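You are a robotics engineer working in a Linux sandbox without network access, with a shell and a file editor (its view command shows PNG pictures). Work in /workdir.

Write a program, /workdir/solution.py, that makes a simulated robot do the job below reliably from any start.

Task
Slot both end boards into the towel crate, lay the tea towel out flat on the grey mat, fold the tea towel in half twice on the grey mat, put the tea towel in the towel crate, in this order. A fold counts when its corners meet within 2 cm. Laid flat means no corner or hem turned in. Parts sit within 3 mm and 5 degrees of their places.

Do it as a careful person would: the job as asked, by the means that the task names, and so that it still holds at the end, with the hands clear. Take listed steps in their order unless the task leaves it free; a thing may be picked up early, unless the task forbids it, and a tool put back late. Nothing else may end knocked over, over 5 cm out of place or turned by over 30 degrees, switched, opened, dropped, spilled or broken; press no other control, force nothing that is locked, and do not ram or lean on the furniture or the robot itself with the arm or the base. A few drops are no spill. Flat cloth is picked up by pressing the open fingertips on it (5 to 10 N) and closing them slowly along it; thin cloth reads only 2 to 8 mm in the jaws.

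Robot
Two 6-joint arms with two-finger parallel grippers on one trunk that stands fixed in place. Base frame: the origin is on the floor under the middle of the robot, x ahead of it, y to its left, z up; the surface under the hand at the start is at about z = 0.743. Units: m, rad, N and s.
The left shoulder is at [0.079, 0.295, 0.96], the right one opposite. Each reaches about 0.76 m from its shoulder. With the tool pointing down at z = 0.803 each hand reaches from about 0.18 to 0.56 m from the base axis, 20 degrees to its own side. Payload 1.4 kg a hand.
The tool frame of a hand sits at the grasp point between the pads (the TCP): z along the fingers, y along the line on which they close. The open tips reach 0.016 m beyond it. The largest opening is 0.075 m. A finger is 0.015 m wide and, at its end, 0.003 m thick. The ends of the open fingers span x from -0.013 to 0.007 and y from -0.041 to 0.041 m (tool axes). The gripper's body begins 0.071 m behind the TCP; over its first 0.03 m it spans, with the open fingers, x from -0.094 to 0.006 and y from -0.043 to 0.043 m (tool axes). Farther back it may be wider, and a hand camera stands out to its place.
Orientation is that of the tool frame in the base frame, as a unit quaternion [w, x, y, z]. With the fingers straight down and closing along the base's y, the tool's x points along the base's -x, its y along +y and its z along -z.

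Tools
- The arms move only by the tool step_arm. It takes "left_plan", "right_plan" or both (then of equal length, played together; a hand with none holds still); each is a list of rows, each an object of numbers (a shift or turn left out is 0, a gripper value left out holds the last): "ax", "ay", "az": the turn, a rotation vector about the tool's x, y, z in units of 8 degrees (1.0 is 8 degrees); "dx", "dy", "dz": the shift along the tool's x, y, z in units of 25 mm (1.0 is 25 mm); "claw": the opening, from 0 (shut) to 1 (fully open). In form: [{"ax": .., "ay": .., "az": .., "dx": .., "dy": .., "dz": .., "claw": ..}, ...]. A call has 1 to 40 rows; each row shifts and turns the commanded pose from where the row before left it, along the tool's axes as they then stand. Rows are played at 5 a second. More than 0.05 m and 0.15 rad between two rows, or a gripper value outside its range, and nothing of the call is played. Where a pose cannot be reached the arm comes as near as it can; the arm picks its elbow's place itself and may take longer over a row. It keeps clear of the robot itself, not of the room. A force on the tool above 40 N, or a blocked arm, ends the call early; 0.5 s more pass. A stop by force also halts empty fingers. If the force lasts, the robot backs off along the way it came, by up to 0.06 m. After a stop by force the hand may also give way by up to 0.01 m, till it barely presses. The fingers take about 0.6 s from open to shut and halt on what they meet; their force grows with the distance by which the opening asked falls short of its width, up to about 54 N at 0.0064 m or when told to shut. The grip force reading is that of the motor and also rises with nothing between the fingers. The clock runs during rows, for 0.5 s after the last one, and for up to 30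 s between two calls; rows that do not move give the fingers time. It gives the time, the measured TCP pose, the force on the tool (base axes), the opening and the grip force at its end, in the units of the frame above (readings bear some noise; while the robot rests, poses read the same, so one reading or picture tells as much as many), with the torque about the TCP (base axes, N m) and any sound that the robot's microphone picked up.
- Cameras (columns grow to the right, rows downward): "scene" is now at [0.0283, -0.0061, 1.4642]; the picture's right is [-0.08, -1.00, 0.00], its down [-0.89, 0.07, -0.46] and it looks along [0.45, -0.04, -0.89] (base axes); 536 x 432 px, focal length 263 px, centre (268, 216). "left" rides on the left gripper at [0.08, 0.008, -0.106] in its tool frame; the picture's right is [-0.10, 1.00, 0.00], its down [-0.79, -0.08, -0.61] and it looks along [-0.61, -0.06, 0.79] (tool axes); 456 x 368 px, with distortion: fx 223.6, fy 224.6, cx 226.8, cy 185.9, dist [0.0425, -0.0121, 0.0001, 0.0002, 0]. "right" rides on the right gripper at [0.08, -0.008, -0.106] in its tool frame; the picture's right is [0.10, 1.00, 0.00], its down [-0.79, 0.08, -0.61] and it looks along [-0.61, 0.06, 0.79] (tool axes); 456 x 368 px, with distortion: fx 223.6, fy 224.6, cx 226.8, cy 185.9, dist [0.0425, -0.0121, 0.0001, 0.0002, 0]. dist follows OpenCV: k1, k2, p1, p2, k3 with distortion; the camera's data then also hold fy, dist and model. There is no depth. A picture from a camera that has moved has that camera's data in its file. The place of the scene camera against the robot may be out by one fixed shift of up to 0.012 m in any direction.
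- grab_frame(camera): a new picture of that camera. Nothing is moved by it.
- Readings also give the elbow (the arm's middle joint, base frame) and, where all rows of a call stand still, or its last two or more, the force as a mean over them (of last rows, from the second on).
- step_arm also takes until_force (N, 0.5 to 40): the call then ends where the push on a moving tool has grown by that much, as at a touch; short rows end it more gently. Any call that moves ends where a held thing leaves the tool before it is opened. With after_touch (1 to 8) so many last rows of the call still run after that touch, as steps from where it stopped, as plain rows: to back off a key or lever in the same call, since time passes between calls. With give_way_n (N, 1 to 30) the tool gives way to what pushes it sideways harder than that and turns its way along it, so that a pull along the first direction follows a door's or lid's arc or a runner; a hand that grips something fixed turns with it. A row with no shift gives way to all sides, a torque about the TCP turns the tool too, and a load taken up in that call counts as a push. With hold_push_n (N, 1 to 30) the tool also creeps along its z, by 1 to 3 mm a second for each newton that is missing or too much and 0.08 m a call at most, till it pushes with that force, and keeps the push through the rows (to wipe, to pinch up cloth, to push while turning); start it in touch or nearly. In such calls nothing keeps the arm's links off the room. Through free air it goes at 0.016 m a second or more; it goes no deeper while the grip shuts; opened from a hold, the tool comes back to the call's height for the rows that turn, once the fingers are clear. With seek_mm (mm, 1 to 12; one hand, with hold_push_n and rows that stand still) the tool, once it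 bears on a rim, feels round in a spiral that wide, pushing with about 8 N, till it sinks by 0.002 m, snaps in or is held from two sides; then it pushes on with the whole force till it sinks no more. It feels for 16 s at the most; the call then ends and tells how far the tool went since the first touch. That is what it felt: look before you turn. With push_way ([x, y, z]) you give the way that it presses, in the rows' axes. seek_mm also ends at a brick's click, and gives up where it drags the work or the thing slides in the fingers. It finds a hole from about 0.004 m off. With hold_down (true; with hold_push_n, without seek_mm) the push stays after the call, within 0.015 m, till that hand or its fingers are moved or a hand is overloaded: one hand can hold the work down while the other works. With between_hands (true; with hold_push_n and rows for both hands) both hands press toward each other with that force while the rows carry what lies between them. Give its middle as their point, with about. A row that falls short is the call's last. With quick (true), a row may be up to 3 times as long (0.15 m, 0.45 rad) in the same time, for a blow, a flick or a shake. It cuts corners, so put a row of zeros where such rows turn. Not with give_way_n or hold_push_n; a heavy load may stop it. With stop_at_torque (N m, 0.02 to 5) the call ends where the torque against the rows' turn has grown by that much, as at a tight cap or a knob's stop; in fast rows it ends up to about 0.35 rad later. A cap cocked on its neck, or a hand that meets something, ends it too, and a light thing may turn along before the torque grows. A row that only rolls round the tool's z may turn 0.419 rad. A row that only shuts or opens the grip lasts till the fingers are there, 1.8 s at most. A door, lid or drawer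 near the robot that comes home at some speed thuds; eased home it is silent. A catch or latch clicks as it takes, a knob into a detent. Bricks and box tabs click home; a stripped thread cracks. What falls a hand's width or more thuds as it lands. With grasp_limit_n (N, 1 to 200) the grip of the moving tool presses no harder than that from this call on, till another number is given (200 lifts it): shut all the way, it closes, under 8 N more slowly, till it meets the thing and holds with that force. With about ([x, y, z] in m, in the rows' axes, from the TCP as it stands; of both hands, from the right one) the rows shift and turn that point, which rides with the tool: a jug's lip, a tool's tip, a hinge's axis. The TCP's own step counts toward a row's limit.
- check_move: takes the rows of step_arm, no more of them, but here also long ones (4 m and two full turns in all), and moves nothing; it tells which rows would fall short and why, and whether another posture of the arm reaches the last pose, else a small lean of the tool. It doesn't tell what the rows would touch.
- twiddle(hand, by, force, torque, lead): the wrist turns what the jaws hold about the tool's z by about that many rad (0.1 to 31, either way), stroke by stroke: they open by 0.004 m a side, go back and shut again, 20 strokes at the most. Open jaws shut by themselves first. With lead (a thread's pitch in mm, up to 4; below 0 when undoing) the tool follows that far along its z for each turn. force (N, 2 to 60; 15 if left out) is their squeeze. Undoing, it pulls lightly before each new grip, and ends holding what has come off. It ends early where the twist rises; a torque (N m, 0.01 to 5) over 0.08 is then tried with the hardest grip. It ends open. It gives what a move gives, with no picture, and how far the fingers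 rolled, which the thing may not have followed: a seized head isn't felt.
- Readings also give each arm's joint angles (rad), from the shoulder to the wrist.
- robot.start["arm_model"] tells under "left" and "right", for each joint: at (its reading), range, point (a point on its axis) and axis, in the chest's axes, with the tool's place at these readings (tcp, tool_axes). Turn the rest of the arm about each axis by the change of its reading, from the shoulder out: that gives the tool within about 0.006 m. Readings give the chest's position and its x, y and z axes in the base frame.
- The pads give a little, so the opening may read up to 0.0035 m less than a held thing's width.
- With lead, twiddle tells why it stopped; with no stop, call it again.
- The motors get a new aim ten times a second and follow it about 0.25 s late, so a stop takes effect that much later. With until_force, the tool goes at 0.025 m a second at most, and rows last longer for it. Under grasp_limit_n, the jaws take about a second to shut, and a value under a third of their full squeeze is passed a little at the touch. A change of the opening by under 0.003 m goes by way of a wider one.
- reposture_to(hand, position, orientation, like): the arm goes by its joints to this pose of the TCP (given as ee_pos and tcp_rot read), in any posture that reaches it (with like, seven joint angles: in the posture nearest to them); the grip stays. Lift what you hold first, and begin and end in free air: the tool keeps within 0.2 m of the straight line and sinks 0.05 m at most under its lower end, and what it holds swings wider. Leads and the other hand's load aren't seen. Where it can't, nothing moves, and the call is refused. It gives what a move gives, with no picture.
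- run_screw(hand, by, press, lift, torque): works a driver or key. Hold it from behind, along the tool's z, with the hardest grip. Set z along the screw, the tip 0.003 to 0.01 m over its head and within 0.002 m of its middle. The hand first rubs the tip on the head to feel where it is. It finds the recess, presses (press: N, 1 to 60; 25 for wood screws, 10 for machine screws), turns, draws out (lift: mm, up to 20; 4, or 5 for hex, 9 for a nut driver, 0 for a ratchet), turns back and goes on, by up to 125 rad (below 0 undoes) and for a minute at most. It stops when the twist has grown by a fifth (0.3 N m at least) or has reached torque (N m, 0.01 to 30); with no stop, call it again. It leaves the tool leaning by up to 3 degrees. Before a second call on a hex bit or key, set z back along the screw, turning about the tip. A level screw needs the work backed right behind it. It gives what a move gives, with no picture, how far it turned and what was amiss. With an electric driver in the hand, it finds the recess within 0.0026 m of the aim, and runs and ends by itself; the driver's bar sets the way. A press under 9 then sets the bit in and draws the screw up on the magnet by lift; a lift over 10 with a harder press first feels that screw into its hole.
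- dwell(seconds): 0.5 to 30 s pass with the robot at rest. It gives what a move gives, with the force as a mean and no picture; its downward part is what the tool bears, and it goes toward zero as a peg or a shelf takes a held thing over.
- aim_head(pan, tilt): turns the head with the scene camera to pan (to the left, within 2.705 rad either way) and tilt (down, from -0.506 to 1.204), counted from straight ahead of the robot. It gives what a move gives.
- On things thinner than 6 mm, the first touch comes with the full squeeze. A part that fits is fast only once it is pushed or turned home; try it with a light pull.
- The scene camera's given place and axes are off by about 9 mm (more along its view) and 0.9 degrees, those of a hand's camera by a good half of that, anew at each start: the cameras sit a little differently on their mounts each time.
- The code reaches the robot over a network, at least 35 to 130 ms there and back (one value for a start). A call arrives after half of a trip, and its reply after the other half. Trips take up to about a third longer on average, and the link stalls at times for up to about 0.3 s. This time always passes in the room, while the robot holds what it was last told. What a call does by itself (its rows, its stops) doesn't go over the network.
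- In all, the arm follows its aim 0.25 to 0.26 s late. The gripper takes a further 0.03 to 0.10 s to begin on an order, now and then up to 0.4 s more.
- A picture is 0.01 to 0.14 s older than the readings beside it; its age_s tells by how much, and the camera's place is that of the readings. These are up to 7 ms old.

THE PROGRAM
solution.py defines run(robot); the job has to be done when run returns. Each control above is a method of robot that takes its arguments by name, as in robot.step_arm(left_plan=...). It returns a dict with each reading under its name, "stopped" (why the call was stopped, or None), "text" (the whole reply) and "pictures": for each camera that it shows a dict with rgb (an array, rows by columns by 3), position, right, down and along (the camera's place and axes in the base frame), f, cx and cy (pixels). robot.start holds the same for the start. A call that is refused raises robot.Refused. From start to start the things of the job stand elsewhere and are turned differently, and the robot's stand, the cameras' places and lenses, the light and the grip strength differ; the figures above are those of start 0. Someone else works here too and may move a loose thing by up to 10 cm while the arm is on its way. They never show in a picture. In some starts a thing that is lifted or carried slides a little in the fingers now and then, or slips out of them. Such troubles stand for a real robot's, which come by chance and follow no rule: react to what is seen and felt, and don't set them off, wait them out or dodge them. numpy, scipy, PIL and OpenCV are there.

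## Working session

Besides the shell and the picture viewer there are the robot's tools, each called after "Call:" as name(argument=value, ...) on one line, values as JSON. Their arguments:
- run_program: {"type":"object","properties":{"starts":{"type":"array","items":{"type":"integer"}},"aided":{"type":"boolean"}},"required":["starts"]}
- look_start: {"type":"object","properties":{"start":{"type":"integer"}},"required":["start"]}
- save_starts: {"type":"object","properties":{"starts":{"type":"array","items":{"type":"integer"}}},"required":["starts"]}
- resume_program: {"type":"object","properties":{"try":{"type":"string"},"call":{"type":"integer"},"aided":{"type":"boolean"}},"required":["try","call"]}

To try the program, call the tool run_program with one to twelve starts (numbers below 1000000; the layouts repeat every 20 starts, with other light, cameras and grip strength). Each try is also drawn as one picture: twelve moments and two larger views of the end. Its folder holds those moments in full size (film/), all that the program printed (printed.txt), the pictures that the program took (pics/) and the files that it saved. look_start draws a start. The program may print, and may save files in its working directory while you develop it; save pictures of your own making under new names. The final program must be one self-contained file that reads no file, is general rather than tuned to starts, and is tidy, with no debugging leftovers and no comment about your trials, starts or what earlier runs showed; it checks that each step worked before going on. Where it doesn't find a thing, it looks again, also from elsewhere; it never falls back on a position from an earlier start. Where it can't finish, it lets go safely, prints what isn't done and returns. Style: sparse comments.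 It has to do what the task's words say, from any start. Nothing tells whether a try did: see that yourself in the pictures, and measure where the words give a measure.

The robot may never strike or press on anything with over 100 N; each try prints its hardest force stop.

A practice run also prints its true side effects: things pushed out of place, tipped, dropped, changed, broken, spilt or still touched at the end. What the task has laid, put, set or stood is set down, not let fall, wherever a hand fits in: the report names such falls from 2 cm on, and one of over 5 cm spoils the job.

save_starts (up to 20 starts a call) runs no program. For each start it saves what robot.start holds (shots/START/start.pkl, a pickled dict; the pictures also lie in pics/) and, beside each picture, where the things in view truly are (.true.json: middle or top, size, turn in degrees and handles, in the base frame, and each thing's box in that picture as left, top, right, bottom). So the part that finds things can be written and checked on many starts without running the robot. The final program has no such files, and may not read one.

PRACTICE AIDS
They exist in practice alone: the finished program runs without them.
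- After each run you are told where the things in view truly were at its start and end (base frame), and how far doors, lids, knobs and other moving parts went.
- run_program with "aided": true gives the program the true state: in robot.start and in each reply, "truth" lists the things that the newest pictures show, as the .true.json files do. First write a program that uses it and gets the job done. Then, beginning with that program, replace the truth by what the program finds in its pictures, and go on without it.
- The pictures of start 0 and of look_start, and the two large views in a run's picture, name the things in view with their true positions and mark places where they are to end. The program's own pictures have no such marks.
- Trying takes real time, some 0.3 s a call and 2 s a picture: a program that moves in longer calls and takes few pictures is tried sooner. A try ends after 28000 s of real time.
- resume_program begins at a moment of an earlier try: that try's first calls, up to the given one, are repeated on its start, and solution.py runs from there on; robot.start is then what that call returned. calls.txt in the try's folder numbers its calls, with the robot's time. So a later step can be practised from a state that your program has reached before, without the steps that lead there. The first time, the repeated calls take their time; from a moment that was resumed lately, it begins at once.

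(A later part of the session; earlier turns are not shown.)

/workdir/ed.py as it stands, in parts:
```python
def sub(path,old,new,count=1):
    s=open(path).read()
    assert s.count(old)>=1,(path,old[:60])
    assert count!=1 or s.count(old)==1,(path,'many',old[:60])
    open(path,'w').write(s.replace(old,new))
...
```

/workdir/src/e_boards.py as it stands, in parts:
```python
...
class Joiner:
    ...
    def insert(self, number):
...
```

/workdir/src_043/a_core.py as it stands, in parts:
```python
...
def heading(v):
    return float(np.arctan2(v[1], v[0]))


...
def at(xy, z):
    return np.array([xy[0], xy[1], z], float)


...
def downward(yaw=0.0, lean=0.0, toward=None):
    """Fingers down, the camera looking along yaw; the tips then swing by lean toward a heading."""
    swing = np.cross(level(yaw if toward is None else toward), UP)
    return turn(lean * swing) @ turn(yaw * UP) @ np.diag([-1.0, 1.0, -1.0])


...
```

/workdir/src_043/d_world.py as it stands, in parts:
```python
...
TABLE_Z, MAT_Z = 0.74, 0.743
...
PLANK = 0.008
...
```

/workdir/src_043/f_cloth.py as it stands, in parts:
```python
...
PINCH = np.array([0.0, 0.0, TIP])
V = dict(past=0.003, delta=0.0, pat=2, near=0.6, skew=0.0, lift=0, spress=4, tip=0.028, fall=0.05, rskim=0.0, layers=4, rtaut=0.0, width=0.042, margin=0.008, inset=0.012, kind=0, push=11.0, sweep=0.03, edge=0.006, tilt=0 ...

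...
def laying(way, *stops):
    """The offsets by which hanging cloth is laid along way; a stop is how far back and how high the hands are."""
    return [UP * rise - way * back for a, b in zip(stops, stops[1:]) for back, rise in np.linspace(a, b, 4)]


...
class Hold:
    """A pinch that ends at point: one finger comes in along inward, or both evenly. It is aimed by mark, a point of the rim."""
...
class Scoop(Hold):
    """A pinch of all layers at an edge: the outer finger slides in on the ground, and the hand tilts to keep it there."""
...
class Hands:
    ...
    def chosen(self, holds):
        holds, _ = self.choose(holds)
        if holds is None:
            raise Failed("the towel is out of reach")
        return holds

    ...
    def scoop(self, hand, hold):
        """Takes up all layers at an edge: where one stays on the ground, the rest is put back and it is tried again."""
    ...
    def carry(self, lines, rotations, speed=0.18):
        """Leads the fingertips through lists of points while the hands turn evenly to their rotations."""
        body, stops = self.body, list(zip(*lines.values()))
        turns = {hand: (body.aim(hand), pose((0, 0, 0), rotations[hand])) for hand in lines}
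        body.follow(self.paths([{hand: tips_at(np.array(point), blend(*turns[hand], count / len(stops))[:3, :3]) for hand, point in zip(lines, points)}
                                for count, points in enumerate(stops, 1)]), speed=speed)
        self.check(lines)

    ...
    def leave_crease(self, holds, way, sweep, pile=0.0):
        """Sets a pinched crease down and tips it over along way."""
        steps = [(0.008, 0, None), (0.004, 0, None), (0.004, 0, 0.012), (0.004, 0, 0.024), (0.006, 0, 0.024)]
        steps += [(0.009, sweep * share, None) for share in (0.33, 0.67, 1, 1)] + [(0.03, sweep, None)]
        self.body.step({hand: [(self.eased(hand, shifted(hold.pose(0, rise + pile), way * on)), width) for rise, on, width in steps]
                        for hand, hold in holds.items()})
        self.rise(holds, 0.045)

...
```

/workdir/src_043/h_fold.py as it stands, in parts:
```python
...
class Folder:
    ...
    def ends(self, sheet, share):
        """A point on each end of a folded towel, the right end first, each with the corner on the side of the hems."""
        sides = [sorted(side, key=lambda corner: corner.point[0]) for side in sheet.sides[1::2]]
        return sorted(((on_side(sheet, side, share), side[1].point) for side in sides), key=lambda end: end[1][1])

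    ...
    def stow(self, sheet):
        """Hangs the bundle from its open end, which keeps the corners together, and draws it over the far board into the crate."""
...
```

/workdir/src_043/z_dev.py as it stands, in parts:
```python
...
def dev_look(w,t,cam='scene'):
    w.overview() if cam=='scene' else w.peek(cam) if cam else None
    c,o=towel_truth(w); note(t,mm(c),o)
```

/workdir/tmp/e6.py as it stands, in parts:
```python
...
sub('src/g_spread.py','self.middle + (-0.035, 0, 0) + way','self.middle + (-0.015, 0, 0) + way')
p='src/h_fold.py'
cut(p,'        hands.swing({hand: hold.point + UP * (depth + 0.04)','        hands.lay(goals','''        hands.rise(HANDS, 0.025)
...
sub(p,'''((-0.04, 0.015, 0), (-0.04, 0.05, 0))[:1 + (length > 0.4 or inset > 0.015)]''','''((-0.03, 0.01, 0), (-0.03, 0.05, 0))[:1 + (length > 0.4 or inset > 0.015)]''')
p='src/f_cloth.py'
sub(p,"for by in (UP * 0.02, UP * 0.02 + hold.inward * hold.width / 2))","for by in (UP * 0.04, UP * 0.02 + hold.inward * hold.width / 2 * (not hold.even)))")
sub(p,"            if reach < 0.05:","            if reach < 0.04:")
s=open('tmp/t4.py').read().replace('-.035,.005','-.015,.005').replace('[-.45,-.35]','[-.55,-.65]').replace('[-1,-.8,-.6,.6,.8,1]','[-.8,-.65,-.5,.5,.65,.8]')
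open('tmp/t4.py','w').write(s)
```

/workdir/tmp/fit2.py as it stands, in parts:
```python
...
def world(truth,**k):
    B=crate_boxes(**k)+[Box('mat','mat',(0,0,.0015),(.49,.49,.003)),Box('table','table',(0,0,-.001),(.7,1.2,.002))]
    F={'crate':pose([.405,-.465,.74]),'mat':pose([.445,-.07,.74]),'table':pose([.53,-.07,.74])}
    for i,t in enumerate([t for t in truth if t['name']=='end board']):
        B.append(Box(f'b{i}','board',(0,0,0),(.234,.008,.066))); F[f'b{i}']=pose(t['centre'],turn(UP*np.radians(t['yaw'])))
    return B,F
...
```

View /workdir/tmp/v.png

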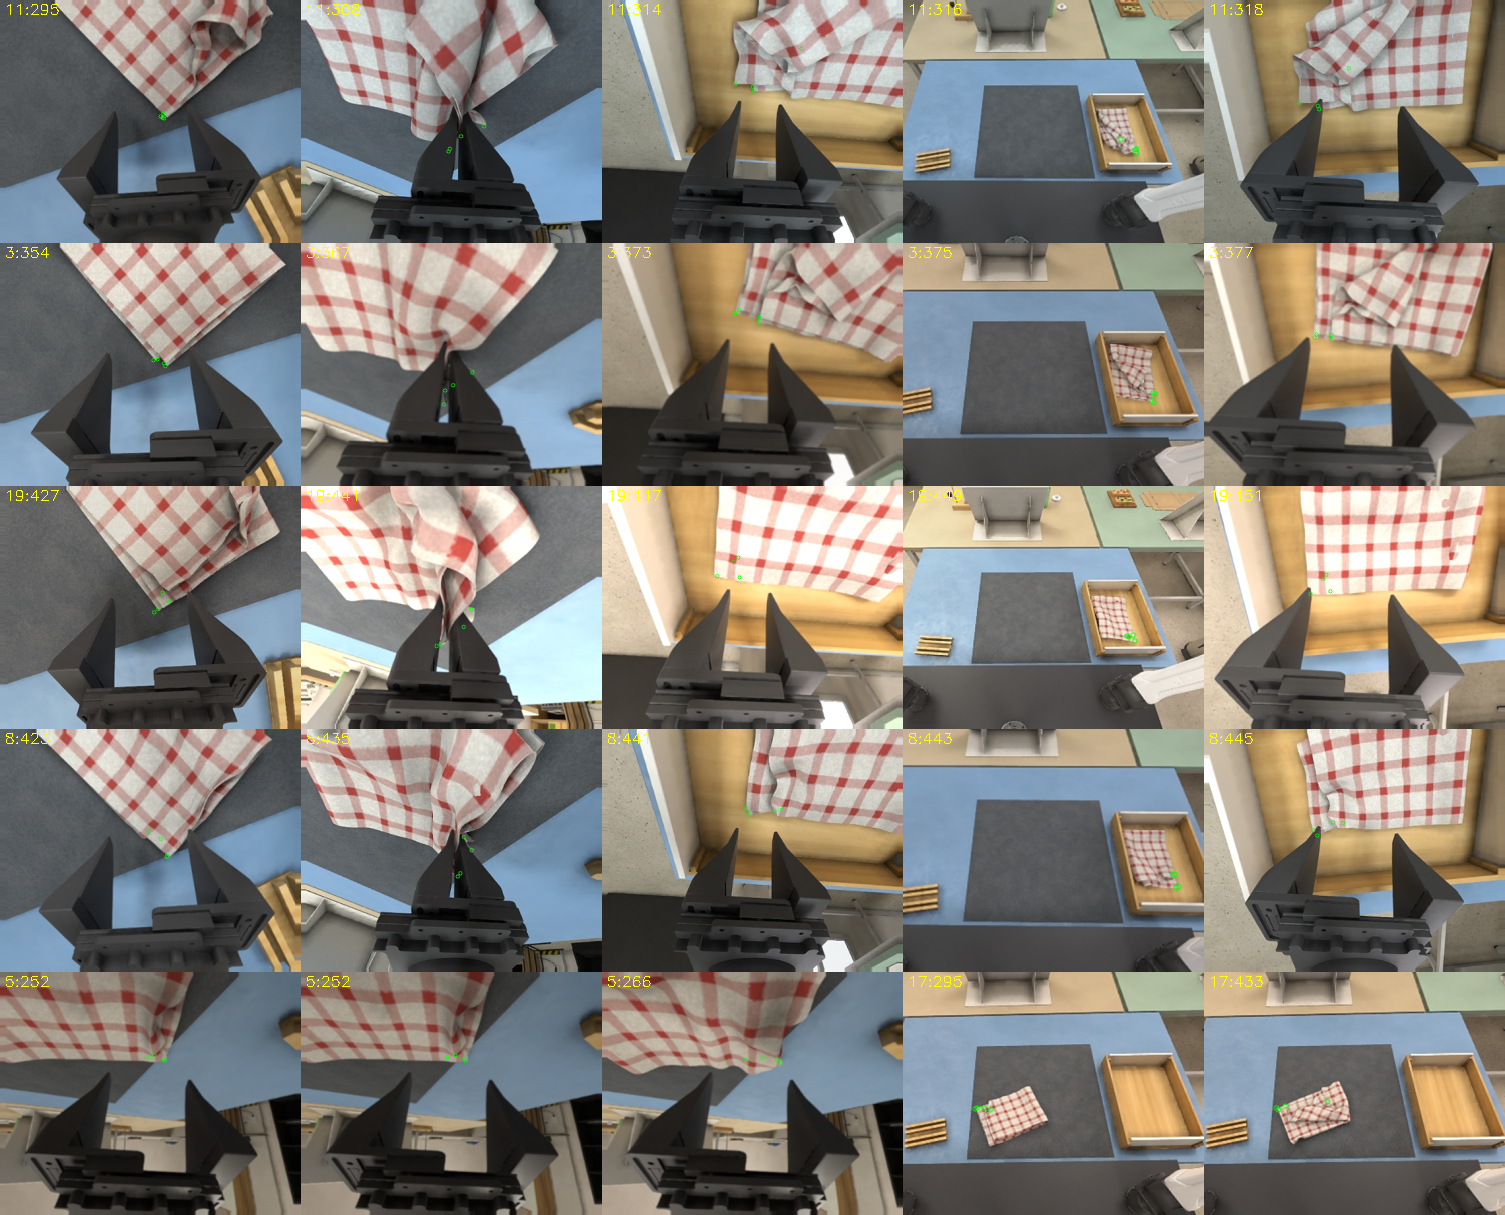

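```bash
cd /workdir; grep -n "" runs/042_start1/calls.txt | sed -n '1,3p;326,332p' | cut -c1-140; wc -l runs/042_start1/calls.txt
cat > tmp/e.py <<'E'
from ed import *
s=open('src/h_fold.py').read()
s+='''
    def stow_c(self, sheet):
        """Draws the bundle by its crease over the side wall into the crate, so that it never hangs free."""
        hands, crate = self.hands, self.world.frames["crate"]
        crease, _ = self.ends(sheet, V['mid'])[0]
        hold = Scoop(crease, V['layers'])
        hold.sides = (-1,)
        hold = hands.chosen({"right": [hold]})["right"]
        hands.scoop("right", hold)
        dev_look(self.world, 'scooped', None)
        way = crate[:3, 1] * np.sign(crate[:3, 1] @ (crate[:3, 3] - hold.point))
        goal = Hold((0, 0), -way, hold.width)
        goal.point, goal.rotation = at(crate[:3, 3] + way * 0.072, TABLE_Z + PLANK), downward(heading(way) + np.pi / 2)
        line = goal.point + laying(way, (0.36, 0.03), (0.3, 0.04), (0.24, 0.08), (0.12, 0.08), (0.03, 0.06), (0, 0.02))
        hands.carry({"right": line[:12]}, {"right": goal.rotation}, 0.08)
        dev_look(self.world, 'over', 'right')
        hands.carry({"right": line[12:]}, {"right": goal.rotation}, 0.06)
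        dev_look(self.world, 'in', 'right')
        hands.leave_crease({"right": goal}, way, 0, 0.004)
'''
open('src/h_fold.py','w').write(s)
sub('src/f_cloth.py',"V = dict(","V = dict(mid=0.5, ")
sub('tmp/x9.py','F.stow(','F.stow_c('); sub('tmp/t4.py','F.stow(','F.stow_c(')
E
python3 -c "import sys;sys.path.insert(0,'.');exec(open('tmp/e.py').read())"; ./py tmp/t4.py 040_start12 | tr '\n' '|' | tail -c 300;  ./mkres tmp/x9.py 042_start1:72
```

```text
1:1 3.5 s step_arm
2:2 4.6 s aim_head
3:3 4.7 s grab_frame
326:326 628.0 s step_arm
327:327 628.0 s grab_frame
328:328 631.5 s step_arm
329:329 631.6 s grab_frame
330:330 636.9 s step_arm
331:331 637.0 s grab_frame
332:332 638.3 s step_arm
351 runs/042_start1/calls.txt
|insp|draw|untuck [299, -289, 745]|untuck [299, -289, 745]|insp|draw|untuck [607, -282, 745]|untuck [607, -282, 745]|insp|draw|untuck [599, 156, 745]|untuck [599, 156, 745]|insp|draw|1|fix|fix|2|    lean 0 (-1,) [478, -222, 743]|fix|stow|    lean 0 (-1,) [398, -17, 743]|fix|493.4 22.554175853729248|
```

```bash
cd /workdir && ls && wc -l src/* solution.py && cat tmp/x9.py
```

```text
allp.sh
build.py
calls.py
cr.py
ed.py
fake.py
fp.py
last.sh
lib.py
mk
mkall
mkres
pics
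py
replay.py
runs
sh.py
shots
solution.py
src
src_040
src_043
start0
tc.py
tc.sh
tipcr.py
tmp
tools.py
viz.py
   264 src/a_core.py
   200 src/b_motion.py
   165 src/c_edges.py
   313 src/d_world.py
   340 src/e_boards.py
   124 src/e_outline.py
   363 src/f_cloth.py
   193 src/g_spread.py
    82 src/h_fold.py
    61 src/z_dev.py
  2135 solution.py
  4240 total

def run(robot):
    import os
    b,w=resumed(robot); H=Hands(w); F=Folder(H); rng=np.random.default_rng(list(os.urandom(4))); pick=lambda *a:float(rng.choice(a))
    T=lambda:towel_truth(w)[0]
    def sheet(t):
        b.park(); sh=Sheet(H.outline()); c=towel_truth(w)[0]; u=unit(sh.corners[1].point-sh.corners[0].point); v=np.cross(UP,u); m=c.mean(0)-sh.centre
        print('!',SPY.n,t,'%.2f'%sh.share,mm(sh.lengths.T.ravel()),mm((c-c.mean(0))@np.array([u*np.sign(u@m),v*np.sign(v@m),UP]).T),'spread',mm(max(norm((p-q)[:2]) for p in c for q in c))); return sh
    def fix(sh,hand,top,others,ground):
        c=T(); H.inspect({hand:c[top]+.025*unit(sh.centre-c[top])},.19+.04*(ground>.75)); shift=at(c[others].mean(0)-c[top],0)
        if .007<norm(shift)<.045:
            k=min(sh.corners,key=lambda k:norm(k.point-c[top]))
            H.stroke(hand,at(c[top],MAT_Z)+.04*k.inward,shift,ground); H.inspect({hand:c[top]+.025*unit(sh.centre-c[top])},.19+.04*(ground>.75)); note('moved',mm(T()-c))
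    sh=sheet('start')
    if sh.share>.5:
        c=T(); L,R=sorted(([0,1],[2,3]),key=lambda p:-c[p[0],1]); (lb,lt),(rb,rt)=(sorted(p,key=lambda i:c[i,0]) for p in (L,R)); print('! order from top',rb,rt,lt,lb)
        F.fold(sh); sh=sheet('FOLD1')
        fix(sh,'left',lt,[lb],.746); fix(sh,'right',rt,[rb],.746); sh=sheet('FIX1')
        F.fold_again(sh); sh=sheet('FOLD2')
        fix(sh,'left',rb,[lb,lt,rt],.749); sh=sheet('FIX2')
    F.stow_c(sh); w.peek('right'); sh=sheet('STOWED'); c=T(); H.inspect({'right':c.mean(0)+.025*unit(sh.centre-c.mean(0))},.23)
```

```bash
cd /workdir && cat src/f_cloth.py src/h_fold.py
```

```text
# ---------------------------------------------------------------- handling cloth

PINCH = np.array([0.0, 0.0, TIP])
V = dict(mid=0.5, past=0.003, delta=0.0, pat=2, near=0.6, skew=0.0, lift=0, spress=4, tip=0.028, fall=0.05, rskim=0.0, layers=4, rtaut=0.0, width=0.042, margin=0.008, inset=0.012, kind=0, push=11.0, sweep=0.03, edge=0.006, tilt=0.2, hover=0.0022, spush=4, far=0.075, splay=0.9, scoop=0.062, lead=0.56, held=0.008, apex=0.85, slant=0.35, rim=0.014, taut=0.006, plough=0.003, sides=(-1, 1), skim=0.07, drag=0.04, nip=0.028, over=1, crease=0.045, shake=0, order=0, press=6)


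def tips_at(point, rotation):
    return pose(point - rotation @ PINCH, rotation)


def laying(way, *stops):
    """The offsets by which hanging cloth is laid along way; a stop is how far back and how high the hands are."""
    return [UP * rise - way * back for a, b in zip(stops, stops[1:]) for back, rise in np.linspace(a, b, 4)]


def skimming(way, depth, skim, drag=0.0, fall=0.05):
    """Laying in which the hem of cloth that hangs that deep skims the ground first, so that it trails."""
    touch = depth - 0.03
    return laying(way, (drag + touch + 0.01 + skim, touch + fall), (drag + touch + 0.01, touch), (drag + 0.02, 0.025), (0.0, 0.018))


def conveying(holds, middle, across, span):
    """The holds, moved so that the line between their marks gets that middle and heading, and set that far apart."""
    left, right = (at(holds[hand].mark.point, 0) for hand in HANDS)
    motion = pose(at(middle, 0), turn(UP * wrap(across - heading(left - right)))) @ pose(-(left + right) / 2)
    slack = span - norm(holds["left"].point - holds["right"].point)
    return {hand: hold.moved(shifted(motion, SIDE[hand] * slack / 2 * level(across))) for hand, hold in holds.items()}


class Hold:
    """A pinch that ends at point: one finger comes in along inward, or both evenly. It is aimed by mark, a point of the rim."""

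    push, sweep = 11.0, np.zeros(3)

    def __init__(self, point, inward, width, mark=None, cost=0.0, even=False):
        self.point, self.inward, self.width, self.mark, self.cost = at(point, MAT_Z), inward, width, mark, cost
        self.even, self.sides, self.rotation, self.balls = even, (-1, 1), None, None

    def moved(self, motion):
        hold = Hold(self.point, motion[:3, :3] @ self.inward, self.width, even=self.even)
        hold.point, hold.rotation, hold.sides = apply(motion, self.point), motion[:3, :3] @ self.rotation, self.sides
        return hold

    def tilted(self, angle):
        return turn(angle * np.cross(self.inward, UP)) @ self.rotation

    def tilt(self, opened):
        return 0.0

    def awkward(self, outward, lean):
        return (lean - 0.1) ** 2

    def pose(self, opened=1.0, rise=0.0, outward=0.0):
        rotation = self.tilted(self.tilt(opened))
        lift = rise + np.abs(rotation[2, :2]) @ (0.007, opened * self.width / 2)
        return tips_at(self.point - self.inward * (outward + (0 if self.even else opened * self.width / 2)) + UP * lift, rotation)


class Scoop(Hold):
    """A pinch of all layers at an edge: the outer finger slides in on the ground, and the hand tilts to keep it there."""

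    def __init__(self, mark, layers):
        super().__init__(mark.point + V['scoop'] * mark.inward, mark.inward, V['scoop'] + 0.008, mark)
        self.pile, self.push = V['hover'] * layers, V['spush']

    def tilt(self, opened):
        return min(self.pile / (opened * self.width + 1e-6), V['tilt'])

    def awkward(self, outward, lean):
        return 5 * lean ** 2 + 4 * max(self.inward @ outward - 0.3, 0)


class Hands:
    """What the two hands can do with cloth."""

    def __init__(self, world):
        self.world, self.body = world, world.body

    def tip(self, hand):
        return apply(self.body.tool(hand), PINCH)

    def holds(self, hand):
        return self.body.grips(hand)

    def outline(self):
        return Outline(Chart(self.world.overview(), CLOTH_Z, self.world.frames["table"][:3, 3] - (0.04, 0, 0), (0.78, 1.2), 0.002))

    def close_up(self, hand, point):
        return Outline(Chart(self.world.peek(hand), CLOTH_Z, point, 0.22, 0.001))

    def inspect(self, points, height=0.19):
        """Pictures from straight above these points."""
        body, tools = self.body, {}
        for hand, point in points.items():
            rotations = [downward(body.arms[hand].bearing(point) + roll, -0.42) for roll in np.linspace(-1.8, 1.8, 13)]
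            options = [pose(at(point, MAT_Z + height) - rotation @ self.world.mount[hand][:3, 3], rotation) for rotation in rotations]
            tools[hand] = max(options, key=lambda tool: min(body.room(hand, tool), 10 * body.off_trunk(hand, tool, OPENING), 0.2) - 0.1 * SIDE[hand] * tool[1, 2])
        body.travel({hand: body.in_reach(hand, tool) for hand, tool in tools.items()}, width=OPENING)
        return {hand: self.world.peek(hand) for hand in points}

    def eased(self, hand, tool):
        """A pose with the fingertips where they are, turned and leaned till the arm can take it."""
        point = apply(tool, PINCH)
        roll = wrap(heading(-tool[:3, 0]) - self.body.arms[hand].bearing(point))
        for limit in (2.1, 1.9, 1.7, 1.4):
            turned = tips_at(point, turn(UP * (np.clip(roll, -limit, limit) - roll)) @ tool[:3, :3])
            if abs(self.body.arms[hand].joints(turned)[5]) < 1.9:
                break
        return self.body.in_reach(hand, turned, PINCH)

    def spaced(self, tools):
        """Reachable poses with the fingertips where they are, the hands leaning apart as far as they must."""
        options, points = [], {hand: apply(tool, PINCH) for hand, tool in tools.items()}
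        for lean in np.arange(0, min(1.0, 0.01 + 6 * min(max(point[2] - MAT_Z, 0) for point in points.values())), 0.12):
            poses = {}
            for hand, point in points.items():
                swing = np.cross(unit(points.get(OTHER[hand], point) - point), UP)
                poses[hand] = self.eased(hand, tips_at(point, turn(lean * swing) @ tools[hand][:3, :3]))
            options.append((self.body.between_arms({hand: [tool] for hand, tool in poses.items()}), poses))
            if len(tools) < 2 or options[-1][0] > 0.022:
                break
        return max(options, key=lambda option: option[0])[1]

    def paths(self, stops):
        stops = [self.spaced(tools) for tools in stops]
        return {hand: [tools[hand] for tools in stops] for hand in stops[0]}

    def posed(self, hand, holds):
        """The ways in which the hand can take these holds."""
        arm, drift, able = self.body.arms[hand], self.body.drift[hand], []
        for hold, side, lean in itertools.product(holds, (-1, 1), np.radians(range(-20, 41, 5))):
            option = copy.copy(hold)
            option.sides, option.rotation = (side,), downward(heading(hold.inward) + side * np.pi / 2, lean)
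            if side not in hold.sides or arm.room(option.pose()) < 0:
                continue
            told = drift.told(option.pose())
            reach = min(arm.room(shifted(told, UP * 0.04)), arm.room(drift.told(shifted(option.pose(0, 0.02), hold.sweep))))
            if reach < 0.04:
                continue
            room = min(min(arm.off_trunk(shifted(told, on - UP * 0.015), hold.width), self.world.off_things(shifted(option.pose(), on), hold.width))
                       for on in np.unique([0 * hold.sweep, hold.sweep], axis=0))
            if room > 0.004:
                option.balls = arm.balls(option.pose(0.5), hold.width)
                option.cost += 30 * max(0.02 - room, 0) + 2 * max(0.15 - reach, 0) + 0.03 * arm.joints(told)[5] ** 2
                option.cost += hold.awkward(level(arm.bearing(hold.point)), lean)
                able.append(option)
        return able

    def choose(self, holds):
        """The cheapest hold for each hand that keeps the arms apart, and the cost; None if there is none."""
        able = {hand: options if options and options[0].balls is not None else self.posed(hand, options) for hand, options in holds.items()}
        if not all(able.values()):
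            return None, np.inf
        balls = [np.array([hold.balls for hold in able[hand]] if hand in able else
                          [self.body.arms[hand].balls(self.body.tool(hand), self.body.width(hand))]) for hand in HANDS]
        left, right = (np.array([hold.cost for hold in able[hand]] if hand in able else [0.0]) for hand in HANDS)
        room = apart(balls[0][:, None], balls[1][None])
        cost = np.where(room > 0.012, left[:, None] + right[None] + 30 * np.maximum(0.03 - room, 0), np.inf)
        best = dict(zip(HANDS, np.unravel_index(cost.argmin(), cost.shape)))
        return ({hand: able[hand][best[hand]] for hand in able} if np.isfinite(cost.min()) else None), cost.min()

    def chosen(self, holds):
        holds, _ = self.choose(holds)
        if holds is None:
            raise Failed("the towel is out of reach")
        return holds

    def aim(self, hand, hold):
        """Sets a hold right by a look from close by."""
        outline, mark = self.close_up(hand, hold.point), hold.mark
        corners = [corner for corner in outline.corners if norm(corner.point - mark.point) < 0.025 and corner.inward @ mark.inward > 0.8]
        if mark.quality > 0 and corners:
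            shift = corners[0].point - mark.point
        elif outline.clear[tuple(np.int32(outline.chart.cell(mark.point)))]:
            shift = mark.inward * max((outline.edge(mark.point, mark.inward, 0.03).point - mark.point) @ mark.inward, -0.012)
        else:
            shift = np.zeros(3)
        hold.point, hold.mark = hold.point + shift, Corner(mark.point + shift, mark.inward, mark.quality)

    def approach(self, holds):
        """Brings the fingertips just over their holds; returns by how much each hand's command must be set off."""
        body = self.body
        above = self.spaced({hand: hold.pose(rise=0.05) for hand, hold in holds.items()})
        if all(gap(body.tool(hand), above[hand])[0] < 0.07 and gap(body.tool(hand), above[hand])[1] < 0.4 for hand in holds):
            body.follow({hand: [tool] for hand, tool in above.items()}, width=OPENING)
        else:
            body.travel(above, width=OPENING)
        for hand, hold in holds.items():
            if hold.mark:
                self.aim(hand, hold)
        body.follow({hand: [hold.pose(rise=0.02)] for hand, hold in holds.items()}, 0.07, width={hand: hold.width for hand, hold in holds.items()})
        return {hand: -0.7 * body.astray(hand) for hand in holds}

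    def pinch(self, holds, tries=3):
        """Presses the open fingertips on the cloth, shuts them and lifts a little; a hand that gets none tries wider."""
        body, tracks = self.body, {}
        for hand, offset in self.approach(holds).items():
            hold, sink = holds[hand], body.sink(hand, holds[hand].push)
            steps = [(1, rise) for rise in (0.008, 0, -sink / 2, -sink, -sink, -sink)]
            steps += [(share, -sink) for share in (*np.linspace(1, 0, 11)[1:], 0)] + [(0, rise) for rise in (-sink / 2, 0.005, 0.02)]
            tracks[hand] = [(shifted(hold.pose(share, rise), offset), share * hold.width) for share, rise in steps]
        body.step(tracks)
        note('pinch', {h: (mm(v.point[:2]), round(np.degrees(heading(v.inward))), round(v.width, 3), round(float(v.mark.quality), 2), nearest_corner(self.world, v.mark.point), body.width(h)) for h, v in holds.items()})
        missed = {hand: hold for hand, hold in holds.items() if body.width(hand) < 0.0013}
        if missed and tries > 1:
            body.jaws(dict.fromkeys(missed, 0.04))
            for hold in missed.values():
                wider = min(0.012, OPENING - hold.width)
                hold.point = hold.point + hold.inward * wider * (not hold.even) + hold.mark.inward * 0.003
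                hold.width += wider
            self.pinch(missed, tries - 1)
        self.check(holds)

    def gather(self, hand, hold):
        """Slides the outer finger in while the inner one stands: the command must run ahead of the soft arm for that."""
        body = self.body
        offset, low = self.approach({hand: hold})[hand], -body.sink(hand, hold.push)

        def play(*steps):
            body.step({hand: [(shifted(hold.pose(opened, rise, -lead), offset), opened * hold.width) for opened, rise, lead in steps]})
            behind = (apply(hold.pose(steps[-1][0]), PINCH) - self.tip(hand)) @ hold.inward
            note('gather', np.round(steps[-1], 3), 'behind', mm(behind), mm(self.tip(hand)[2]), body.width(hand), body.force(hand))
            return behind

        lead = -0.003
        behind = start = play(*((1, rise, lead) for rise in (0.008, 0, low, low)))
        while behind > min(start - 0.002, 0.002) and lead < 0.04:
            lead += 0.004
            behind = play((1, low, lead))
        for stage in np.linspace(0.92, 0.3, 9).reshape(3, 3):
            lead += 0.7 * play(*((opened, low, lead) for opened in stage))
        play((0.2, low, 0.8 * lead), (0.1, low, 0.6 * lead), (0, low, 0.4 * lead), (0, low, 0.4 * lead), (0, 0.005, 0.008), (0, 0.02, 0.008))
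        self.check([hand])

    def scoop(self, hand, hold):
        """Takes up all layers at an edge: where one stays on the ground, the rest is put back and it is tried again."""
        body = self.body
        for _ in range(4):
            self.gather(hand, hold)
            body.move(hand, self.eased(hand, hold.pose(0, 0.035, -0.01)), speed=0.08)
            outline = self.close_up(hand, hold.mark.point)
            offsets = (outline.chart.points - hold.mark.point) @ np.array([hold.inward, np.cross(UP, hold.inward)]).T
            place = (np.abs(offsets - (0.009, 0)) < (0.007, 0.015)).all(-1) & outline.chart.seen
            note('scooped', place.sum(), (place & outline.mask).sum())
            if (place & outline.mask).sum() < 0.3 * place.sum():
                return
            body.step({hand: [(hold.pose(*step), step[0] * hold.width) for step in
                              ((0, 0.03, 0.012), (0, 0.01, 0.02), (0, 0.004, 0.025), (0.4, 0.004, 0.025), (0.4, 0.004, 0.035), (0.4, 0.03, 0.035))]})
        raise Failed("a layer of the towel stays behind")

    def check(self, hands):
        for hand in hands:
            if not self.holds(hand):
                raise Failed(f"the {hand} hand holds no cloth")

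    def carry(self, lines, rotations, speed=0.18):
        """Leads the fingertips through lists of points while the hands turn evenly to their rotations."""
        body, stops = self.body, list(zip(*lines.values()))
        turns = {hand: (body.aim(hand), pose((0, 0, 0), rotations[hand])) for hand in lines}
        body.follow(self.paths([{hand: tips_at(np.array(point), blend(*turns[hand], count / len(stops))[:3, :3]) for hand, point in zip(lines, points)}
                                for count, points in enumerate(stops, 1)]), speed=speed)
        self.check(lines)

    def span(self):
        return norm(self.tip("left") - self.tip("right"))

    def swing(self, ends, rotations, speed=0.18):
        """Carries cloth to these points, rising before it travels, without stretching it between the hands."""
        starts = {hand: self.tip(hand) for hand in ends}
        first, last = (sum(points.values()) / len(points) for points in (starts, ends))
        lines = {}
        for hand in ends:
            a, b = starts[hand] - first, ends[hand] - last
            lines[hand] = [first + (last - first) * share ** np.array([1.5, 1.5, 1])
                           + np.interp(share, (0, 1), (norm(a), norm(b))) * level(heading(a) + share * wrap(heading(b) - heading(a)))
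                           for share in np.linspace(0, 1, 8)[1:]]
        self.carry(lines, rotations, speed)

    def lay(self, goals, line):
        rotations = {hand: goal.rotation for hand, goal in goals.items()}
        self.swing({hand: goal.point + line[0] + UP * 0.02 for hand, goal in goals.items()}, rotations)
        dev_look(self.world, 'hanging')
        self.carry({hand: goal.point + line for hand, goal in goals.items()}, rotations, 0.12)

    def tauten(self, step=0.012):
        """Draws the hands apart till the cloth between them is taut; returns its span."""
        body, way = self.body, unit(self.tip("left") - self.tip("right"))
        for _ in range(20):
            body.step({hand: [(shifted(body.aim(hand), SIDE[hand] * step * way), None)] for hand in HANDS})
            self.check(HANDS)
            lag = (body.astray("right") - body.astray("left")) @ way
            if lag > 0.011 or self.span() > norm(TOWEL):
                break
        body.step({hand: [(shifted(body.aim(hand), -SIDE[hand] * (lag / 2 + 0.004) * way), None)] for hand in HANDS})
        note('taut', lag, self.span())
        return self.span()

    def rise(self, hands, by=0.06):
        body = self.body
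        body.follow(self.paths([{hand: shifted(body.aim(hand), UP * by) for hand in hands}]), speed=0.12)

    def let_go(self, hands):
        self.body.jaws(dict.fromkeys(hands, 0.045))
        self.rise(hands)

    def unpinch(self, holds):
        """Sets pinched corners down and draws their pleats out again."""
        tracks = {}
        for hand, hold in holds.items():
            low = -self.body.sink(hand, V['press'])
            steps = [(0, 0.01, -0.006), (0, 0.003, -0.014), (0, low / 2, -0.016), (0, low, -0.016), (0, low, -0.016)]
            steps += [(share, low, -0.016) for share in np.linspace(0, 1, 6)[1:]]
            steps += [(1, low, outward) for outward in (-0.008, 0, 0.008, 0.016, 0.016)] + [(1, 0.005, 0.016), (1, 0.02, 0.016)]
            tracks[hand] = [(hold.pose(*step), step[0] * hold.width) for step in steps]
        self.body.step(tracks)
        self.rise(holds, 0.045)

    def leave_crease(self, holds, way, sweep, pile=0.0):
        """Sets a pinched crease down and tips it over along way."""
        steps = [(0.008, 0, None), (0.004, 0, None), (0.004, 0, 0.012), (0.004, 0, 0.024), (0.006, 0, 0.024)]
        steps += [(0.009, sweep * share, None) for share in (0.33, 0.67, 1, 1)] + [(0.03, sweep, None)]
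        self.body.step({hand: [(self.eased(hand, shifted(hold.pose(0, rise + pile), way * on)), width) for rise, on, width in steps]
                        for hand, hold in holds.items()})
        self.rise(holds, 0.045)

    def unroll(self, hand, rotation, hem, corner, pile):
        """Sets turned-over hems down, ploughs their pleat open with the rear finger and pats them flat, there and at the corner."""
        body, way = self.body, -hem.inward
        rear = -np.sign(rotation[:, 1] @ way) * np.array([0, 0.5, 0])
        back, clear, low = V['scoop'] - V['held'], pile + V['plough'], -body.sink(hand, V['pat'])
        steps = [(hem.point, back, pile + rise, width) for rise, width in
                 ((0.004, 0), (0, 0), (0, 0.012), (0, 0.024), (0.001, 0.048), *[(V['plough'], 0.07)] * 3)]
        steps += [(hem.point, short, clear, 0.036 + 0.6 * short) for short in np.linspace(back - 0.005, 0.005, 9)]
        aside = corner + 0.016 * unit(hem.point - corner)
        for place, approach in ((hem.point, ()), (aside, ((0.04, 0.035), (0.04, clear), (0.025, clear), (0.012, clear)))):
            steps += [(place, short, rise, 0.036) for short, rise in (*approach, (0.005, clear), (0.003, low), (0.003, low), (0.003, clear), (0.01, 0.035))]
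        track = []
        for place, short, rise, width in (*steps, (aside, 0.03, 0.065, 0.036)):
            finger = PINCH + rear * width
            tool = pose(place + UP * rise - short * way - rotation @ finger, rotation)
            track.append((shifted(body.in_reach(hand, tool, finger), -0.7 * body.astray(hand)), width))
        body.step({hand: track})

    def stroke(self, hand, point, shift, ground=MAT_Z, push=2):
        """Draws the uppermost layer at a point along by shift, with the fingertips resting lightly on it."""
        body = self.body
        holds = [Hold(point, level(angle), 0.015, even=True) for angle in np.arange(6) * np.pi / 6]
        for hold in holds:
            hold.point[2], hold.sweep = ground, shift
        hold = self.chosen({hand: holds})[hand]
        offset, low = self.approach({hand: hold})[hand], -body.sink(hand, push)
        body.step({hand: [(shifted(hold.pose(1, rise), offset), None) for rise in (0.008, 0, low, low)]})
        start, way = self.tip(hand), unit(shift)
        lead, missing = norm(shift) + 0.004, norm(shift)
        while missing > 0.002 and lead < norm(shift) + 0.04:
            body.move(hand, self.eased(hand, shifted(hold.pose(1, low), offset + lead * way)), speed=0.05)
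            missing = norm(shift) - (self.tip(hand) - start) @ way
            lead += max(missing, 0.004)
        here = body.tool(hand)
        note('stroke', hand, mm(point[:2]), mm(shift[:2]), mm(self.tip(hand) - start), mm(lead), body.force(hand))
        body.step({hand: [(self.eased(hand, shifted(here, UP * rise)), None) for rise in (low, 0.01, 0.025, 0.045, 0.06)]})


# ---------------------------------------------------------------- folding and stowing

def on_side(sheet, side, share=0.5):
    """The point of the rim at that share of a side."""
    a, b = (corner.point for corner in side)
    inward = np.cross(UP, unit(b - a))
    return sheet.outline.edge(a + share * (b - a), inward * np.sign(inward @ (sheet.centre - a)))


class Folder:
    """Folds the towel lengthwise, turns one end of the strip over onto the other and stows the bundle."""

    def __init__(self, hands):
        self.hands, self.world, self.body = hands, hands.world, hands.body

    def fold(self, sheet):
        """Lifts the open towel by its middle line, so that its halves hang together, and lays it down."""
        hands, way = self.hands, -level(V['slant'])
        marks = sorted((on_side(sheet, side) for side in sheet.sides[1::2]), key=lambda mark: -mark.point[1])
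        holds = hands.chosen({hand: [Hold(mark.point + V['rim'] * mark.inward, np.cross(UP, mark.inward), V['crease'], mark, even=True)]
                              for hand, mark in zip(HANDS, marks)})
        hands.pinch(holds)
        hands.rise(HANDS, 0.025)
        middle = self.world.frames["mat"][:3, 3] + way * 0.125 + (0, 0.012, 0)
        goals = conveying(holds, middle, heading(way) - np.pi / 2, hands.tauten(0.005) + V['taut'])
        hands.lay(goals, laying(way, (0.3, 0.16), (0.28, 0.145), (0.13, 0.11), (0.03, 0.025), (0.0, 0.018)))
        hands.leave_crease(goals, way, V['sweep'])

    def ends(self, sheet, share):
        """A point on each end of a folded towel, the right end first, each with the corner on the side of the hems."""
        sides = [sorted(side, key=lambda corner: corner.point[0]) for side in sheet.sides[1::2]]
        return sorted(((on_side(sheet, side, share), side[1].point) for side in sides), key=lambda end: end[1][1])

    def fold_again(self, sheet):
        """Brings one end of the strip onto the other."""
        hands = self.hands
        (start, _), (end, corner) = self.ends(sheet, V['lead'])
        end.point, corner = end.point - V['past'] * end.inward, corner - V['past'] * end.inward
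        hold = hands.chosen({"right": [Scoop(start, 2)]})["right"]
        hands.scoop("right", hold)
        way = at(end.point + end.inward * (V['scoop'] - V['held']), MAT_Z) - hold.point
        line = [hold.point + share * way + UP * (0.02 + V['apex'] * norm(way) * min(share, 1 - share)) for share in np.linspace(0.125, 1, 15)]
        hands.carry({"right": line}, {"right": hold.rotation}, 0.09)
        hands.unroll("right", hold.rotation, Corner(at(end.point, MAT_Z), -hold.inward, 0), at(corner, MAT_Z), 0.008)

    def stow(self, sheet):
        """Hangs the bundle from its open end, which keeps the corners together, and draws it over the far board into the crate."""
        hands, crate = self.hands, self.world.frames["crate"]
        end, corner = self.ends(sheet, V['near'])[1]
        hold, depth = Scoop(end, V['layers']), TOWEL[0] / 2 - 0.055
        hold.sides = (1,)
        hold = hands.chosen({"right": [hold]})["right"]
        hands.scoop("right", hold)
        way = -crate[:3, 0] * np.sign(crate[0, 0])
        hem, rotation = Corner(at(crate[:3, 3] + way * 0.089, TABLE_Z + PLANK), -way, 0), downward(heading(way) + np.pi / 2)
        line = hem.point + laying(way, (0.305, 0.28), (0.295, 0.22), (0.225, 0.2), (0.115, 0.11), (0.045, 0.04), (0.055, 0.02))
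        hands.swing({"right": hold.point + UP * (depth + 0.1) + hold.inward * depth / 3}, {"right": hold.rotation}, 0.12)
        hands.swing({"right": at(crate[:3, 3], MAT_Z + depth + 0.13)}, {"right": rotation}, 0.15)
        hands.swing({"right": line[0] + UP * 0.02}, {"right": rotation})
        hands.carry({"right": line}, {"right": rotation}, 0.12)
        hands.unroll("right", rotation, hem, hem.point + np.cross(UP, way) * norm(corner - end.point), 0.008)

    def stow_c(self, sheet):
        """Draws the bundle by its crease over the side wall into the crate, so that it never hangs free."""
        hands, crate = self.hands, self.world.frames["crate"]
        crease, _ = self.ends(sheet, V['mid'])[0]
        hold = Scoop(crease, V['layers'])
        hold.sides = (-1,)
        hold = hands.chosen({"right": [hold]})["right"]
        hands.scoop("right", hold)
        dev_look(self.world, 'scooped', None)
        way = crate[:3, 1] * np.sign(crate[:3, 1] @ (crate[:3, 3] - hold.point))
        goal = Hold((0, 0), -way, hold.width)
        goal.point, goal.rotation = at(crate[:3, 3] + way * 0.072, TABLE_Z + PLANK), downward(heading(way) + np.pi / 2)
        line = goal.point + laying(way, (0.36, 0.03), (0.3, 0.04), (0.24, 0.08), (0.12, 0.08), (0.03, 0.06), (0, 0.02))
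        hands.carry({"right": line[:12]}, {"right": goal.rotation}, 0.08)
        dev_look(self.world, 'over', 'right')
        hands.carry({"right": line[12:]}, {"right": goal.rotation}, 0.06)
        dev_look(self.world, 'in', 'right')
        hands.leave_crease({"right": goal}, way, 0, 0.004)
```

Call:
resume_program(try="042_start1", call=329, aided=true)

```text
start 1: the program ran to its end; ended at 667 s after 24 calls; force stops 0; side effects: none; picture: runs/044_start1/film.png
truly, at the start (base frame, m): end board middle [0.223, 0.329, 0.778], turned -82.0 degrees; end board middle [0.273, 0.336, 0.778], turned -82.0 degrees; tea towel middle [0.498, 0.309, 0.759], its own corners [[0.451, 0.386, 0.741], [0.403, 0.274, 0.741], [0.595, 0.3, 0.741], [0.554, 0.376, 0.741]], 24% lying open; grey mat top [0.445, -0.07, 0.743], turned -90.0 degrees; towel crate top [0.405, -0.465, 0.748], turned -90.0 degrees; board rest middle [0.248, 0.332, 0.75], turned -82.0 degrees
truly, at the end (base frame, m): end board middle [0.234, -0.469, 0.781], turned 90.0 degrees; end board middle [0.564, -0.473, 0.781], turned -90.0 degrees; tea towel middle [0.398, -0.446, 0.754], its own corners [[0.477, -0.364, 0.773], [0.471, -0.36, 0.795], [0.47, -0.365, 0.779], [0.471, -0.37, 0.766]], 24% lying open; grey mat top [0.445, -0.07, 0.743], turned -90.0 degrees; towel crate top [0.4, -0.47, 0.748], turned -91.0 degrees; towel crate middle [0.4, -0.47, 0.77], turned -91.0 degrees; board rest middle [0.247, 0.332, 0.75], turned -82.0 degrees
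! 2 start 0.26 [215, 221, 172, 158] [[2, 0, -2], [3, 1, 0], [4, 2, 2], [-9, -3, 1]] spread 14
! 22 STOWED 0.23 [185, 192, 170, 164] [[1, 5, -5], [5, -1, 17], [0, -2, 1], [-5, -1, -12]] spread 10
wall 109 cpu 2
```

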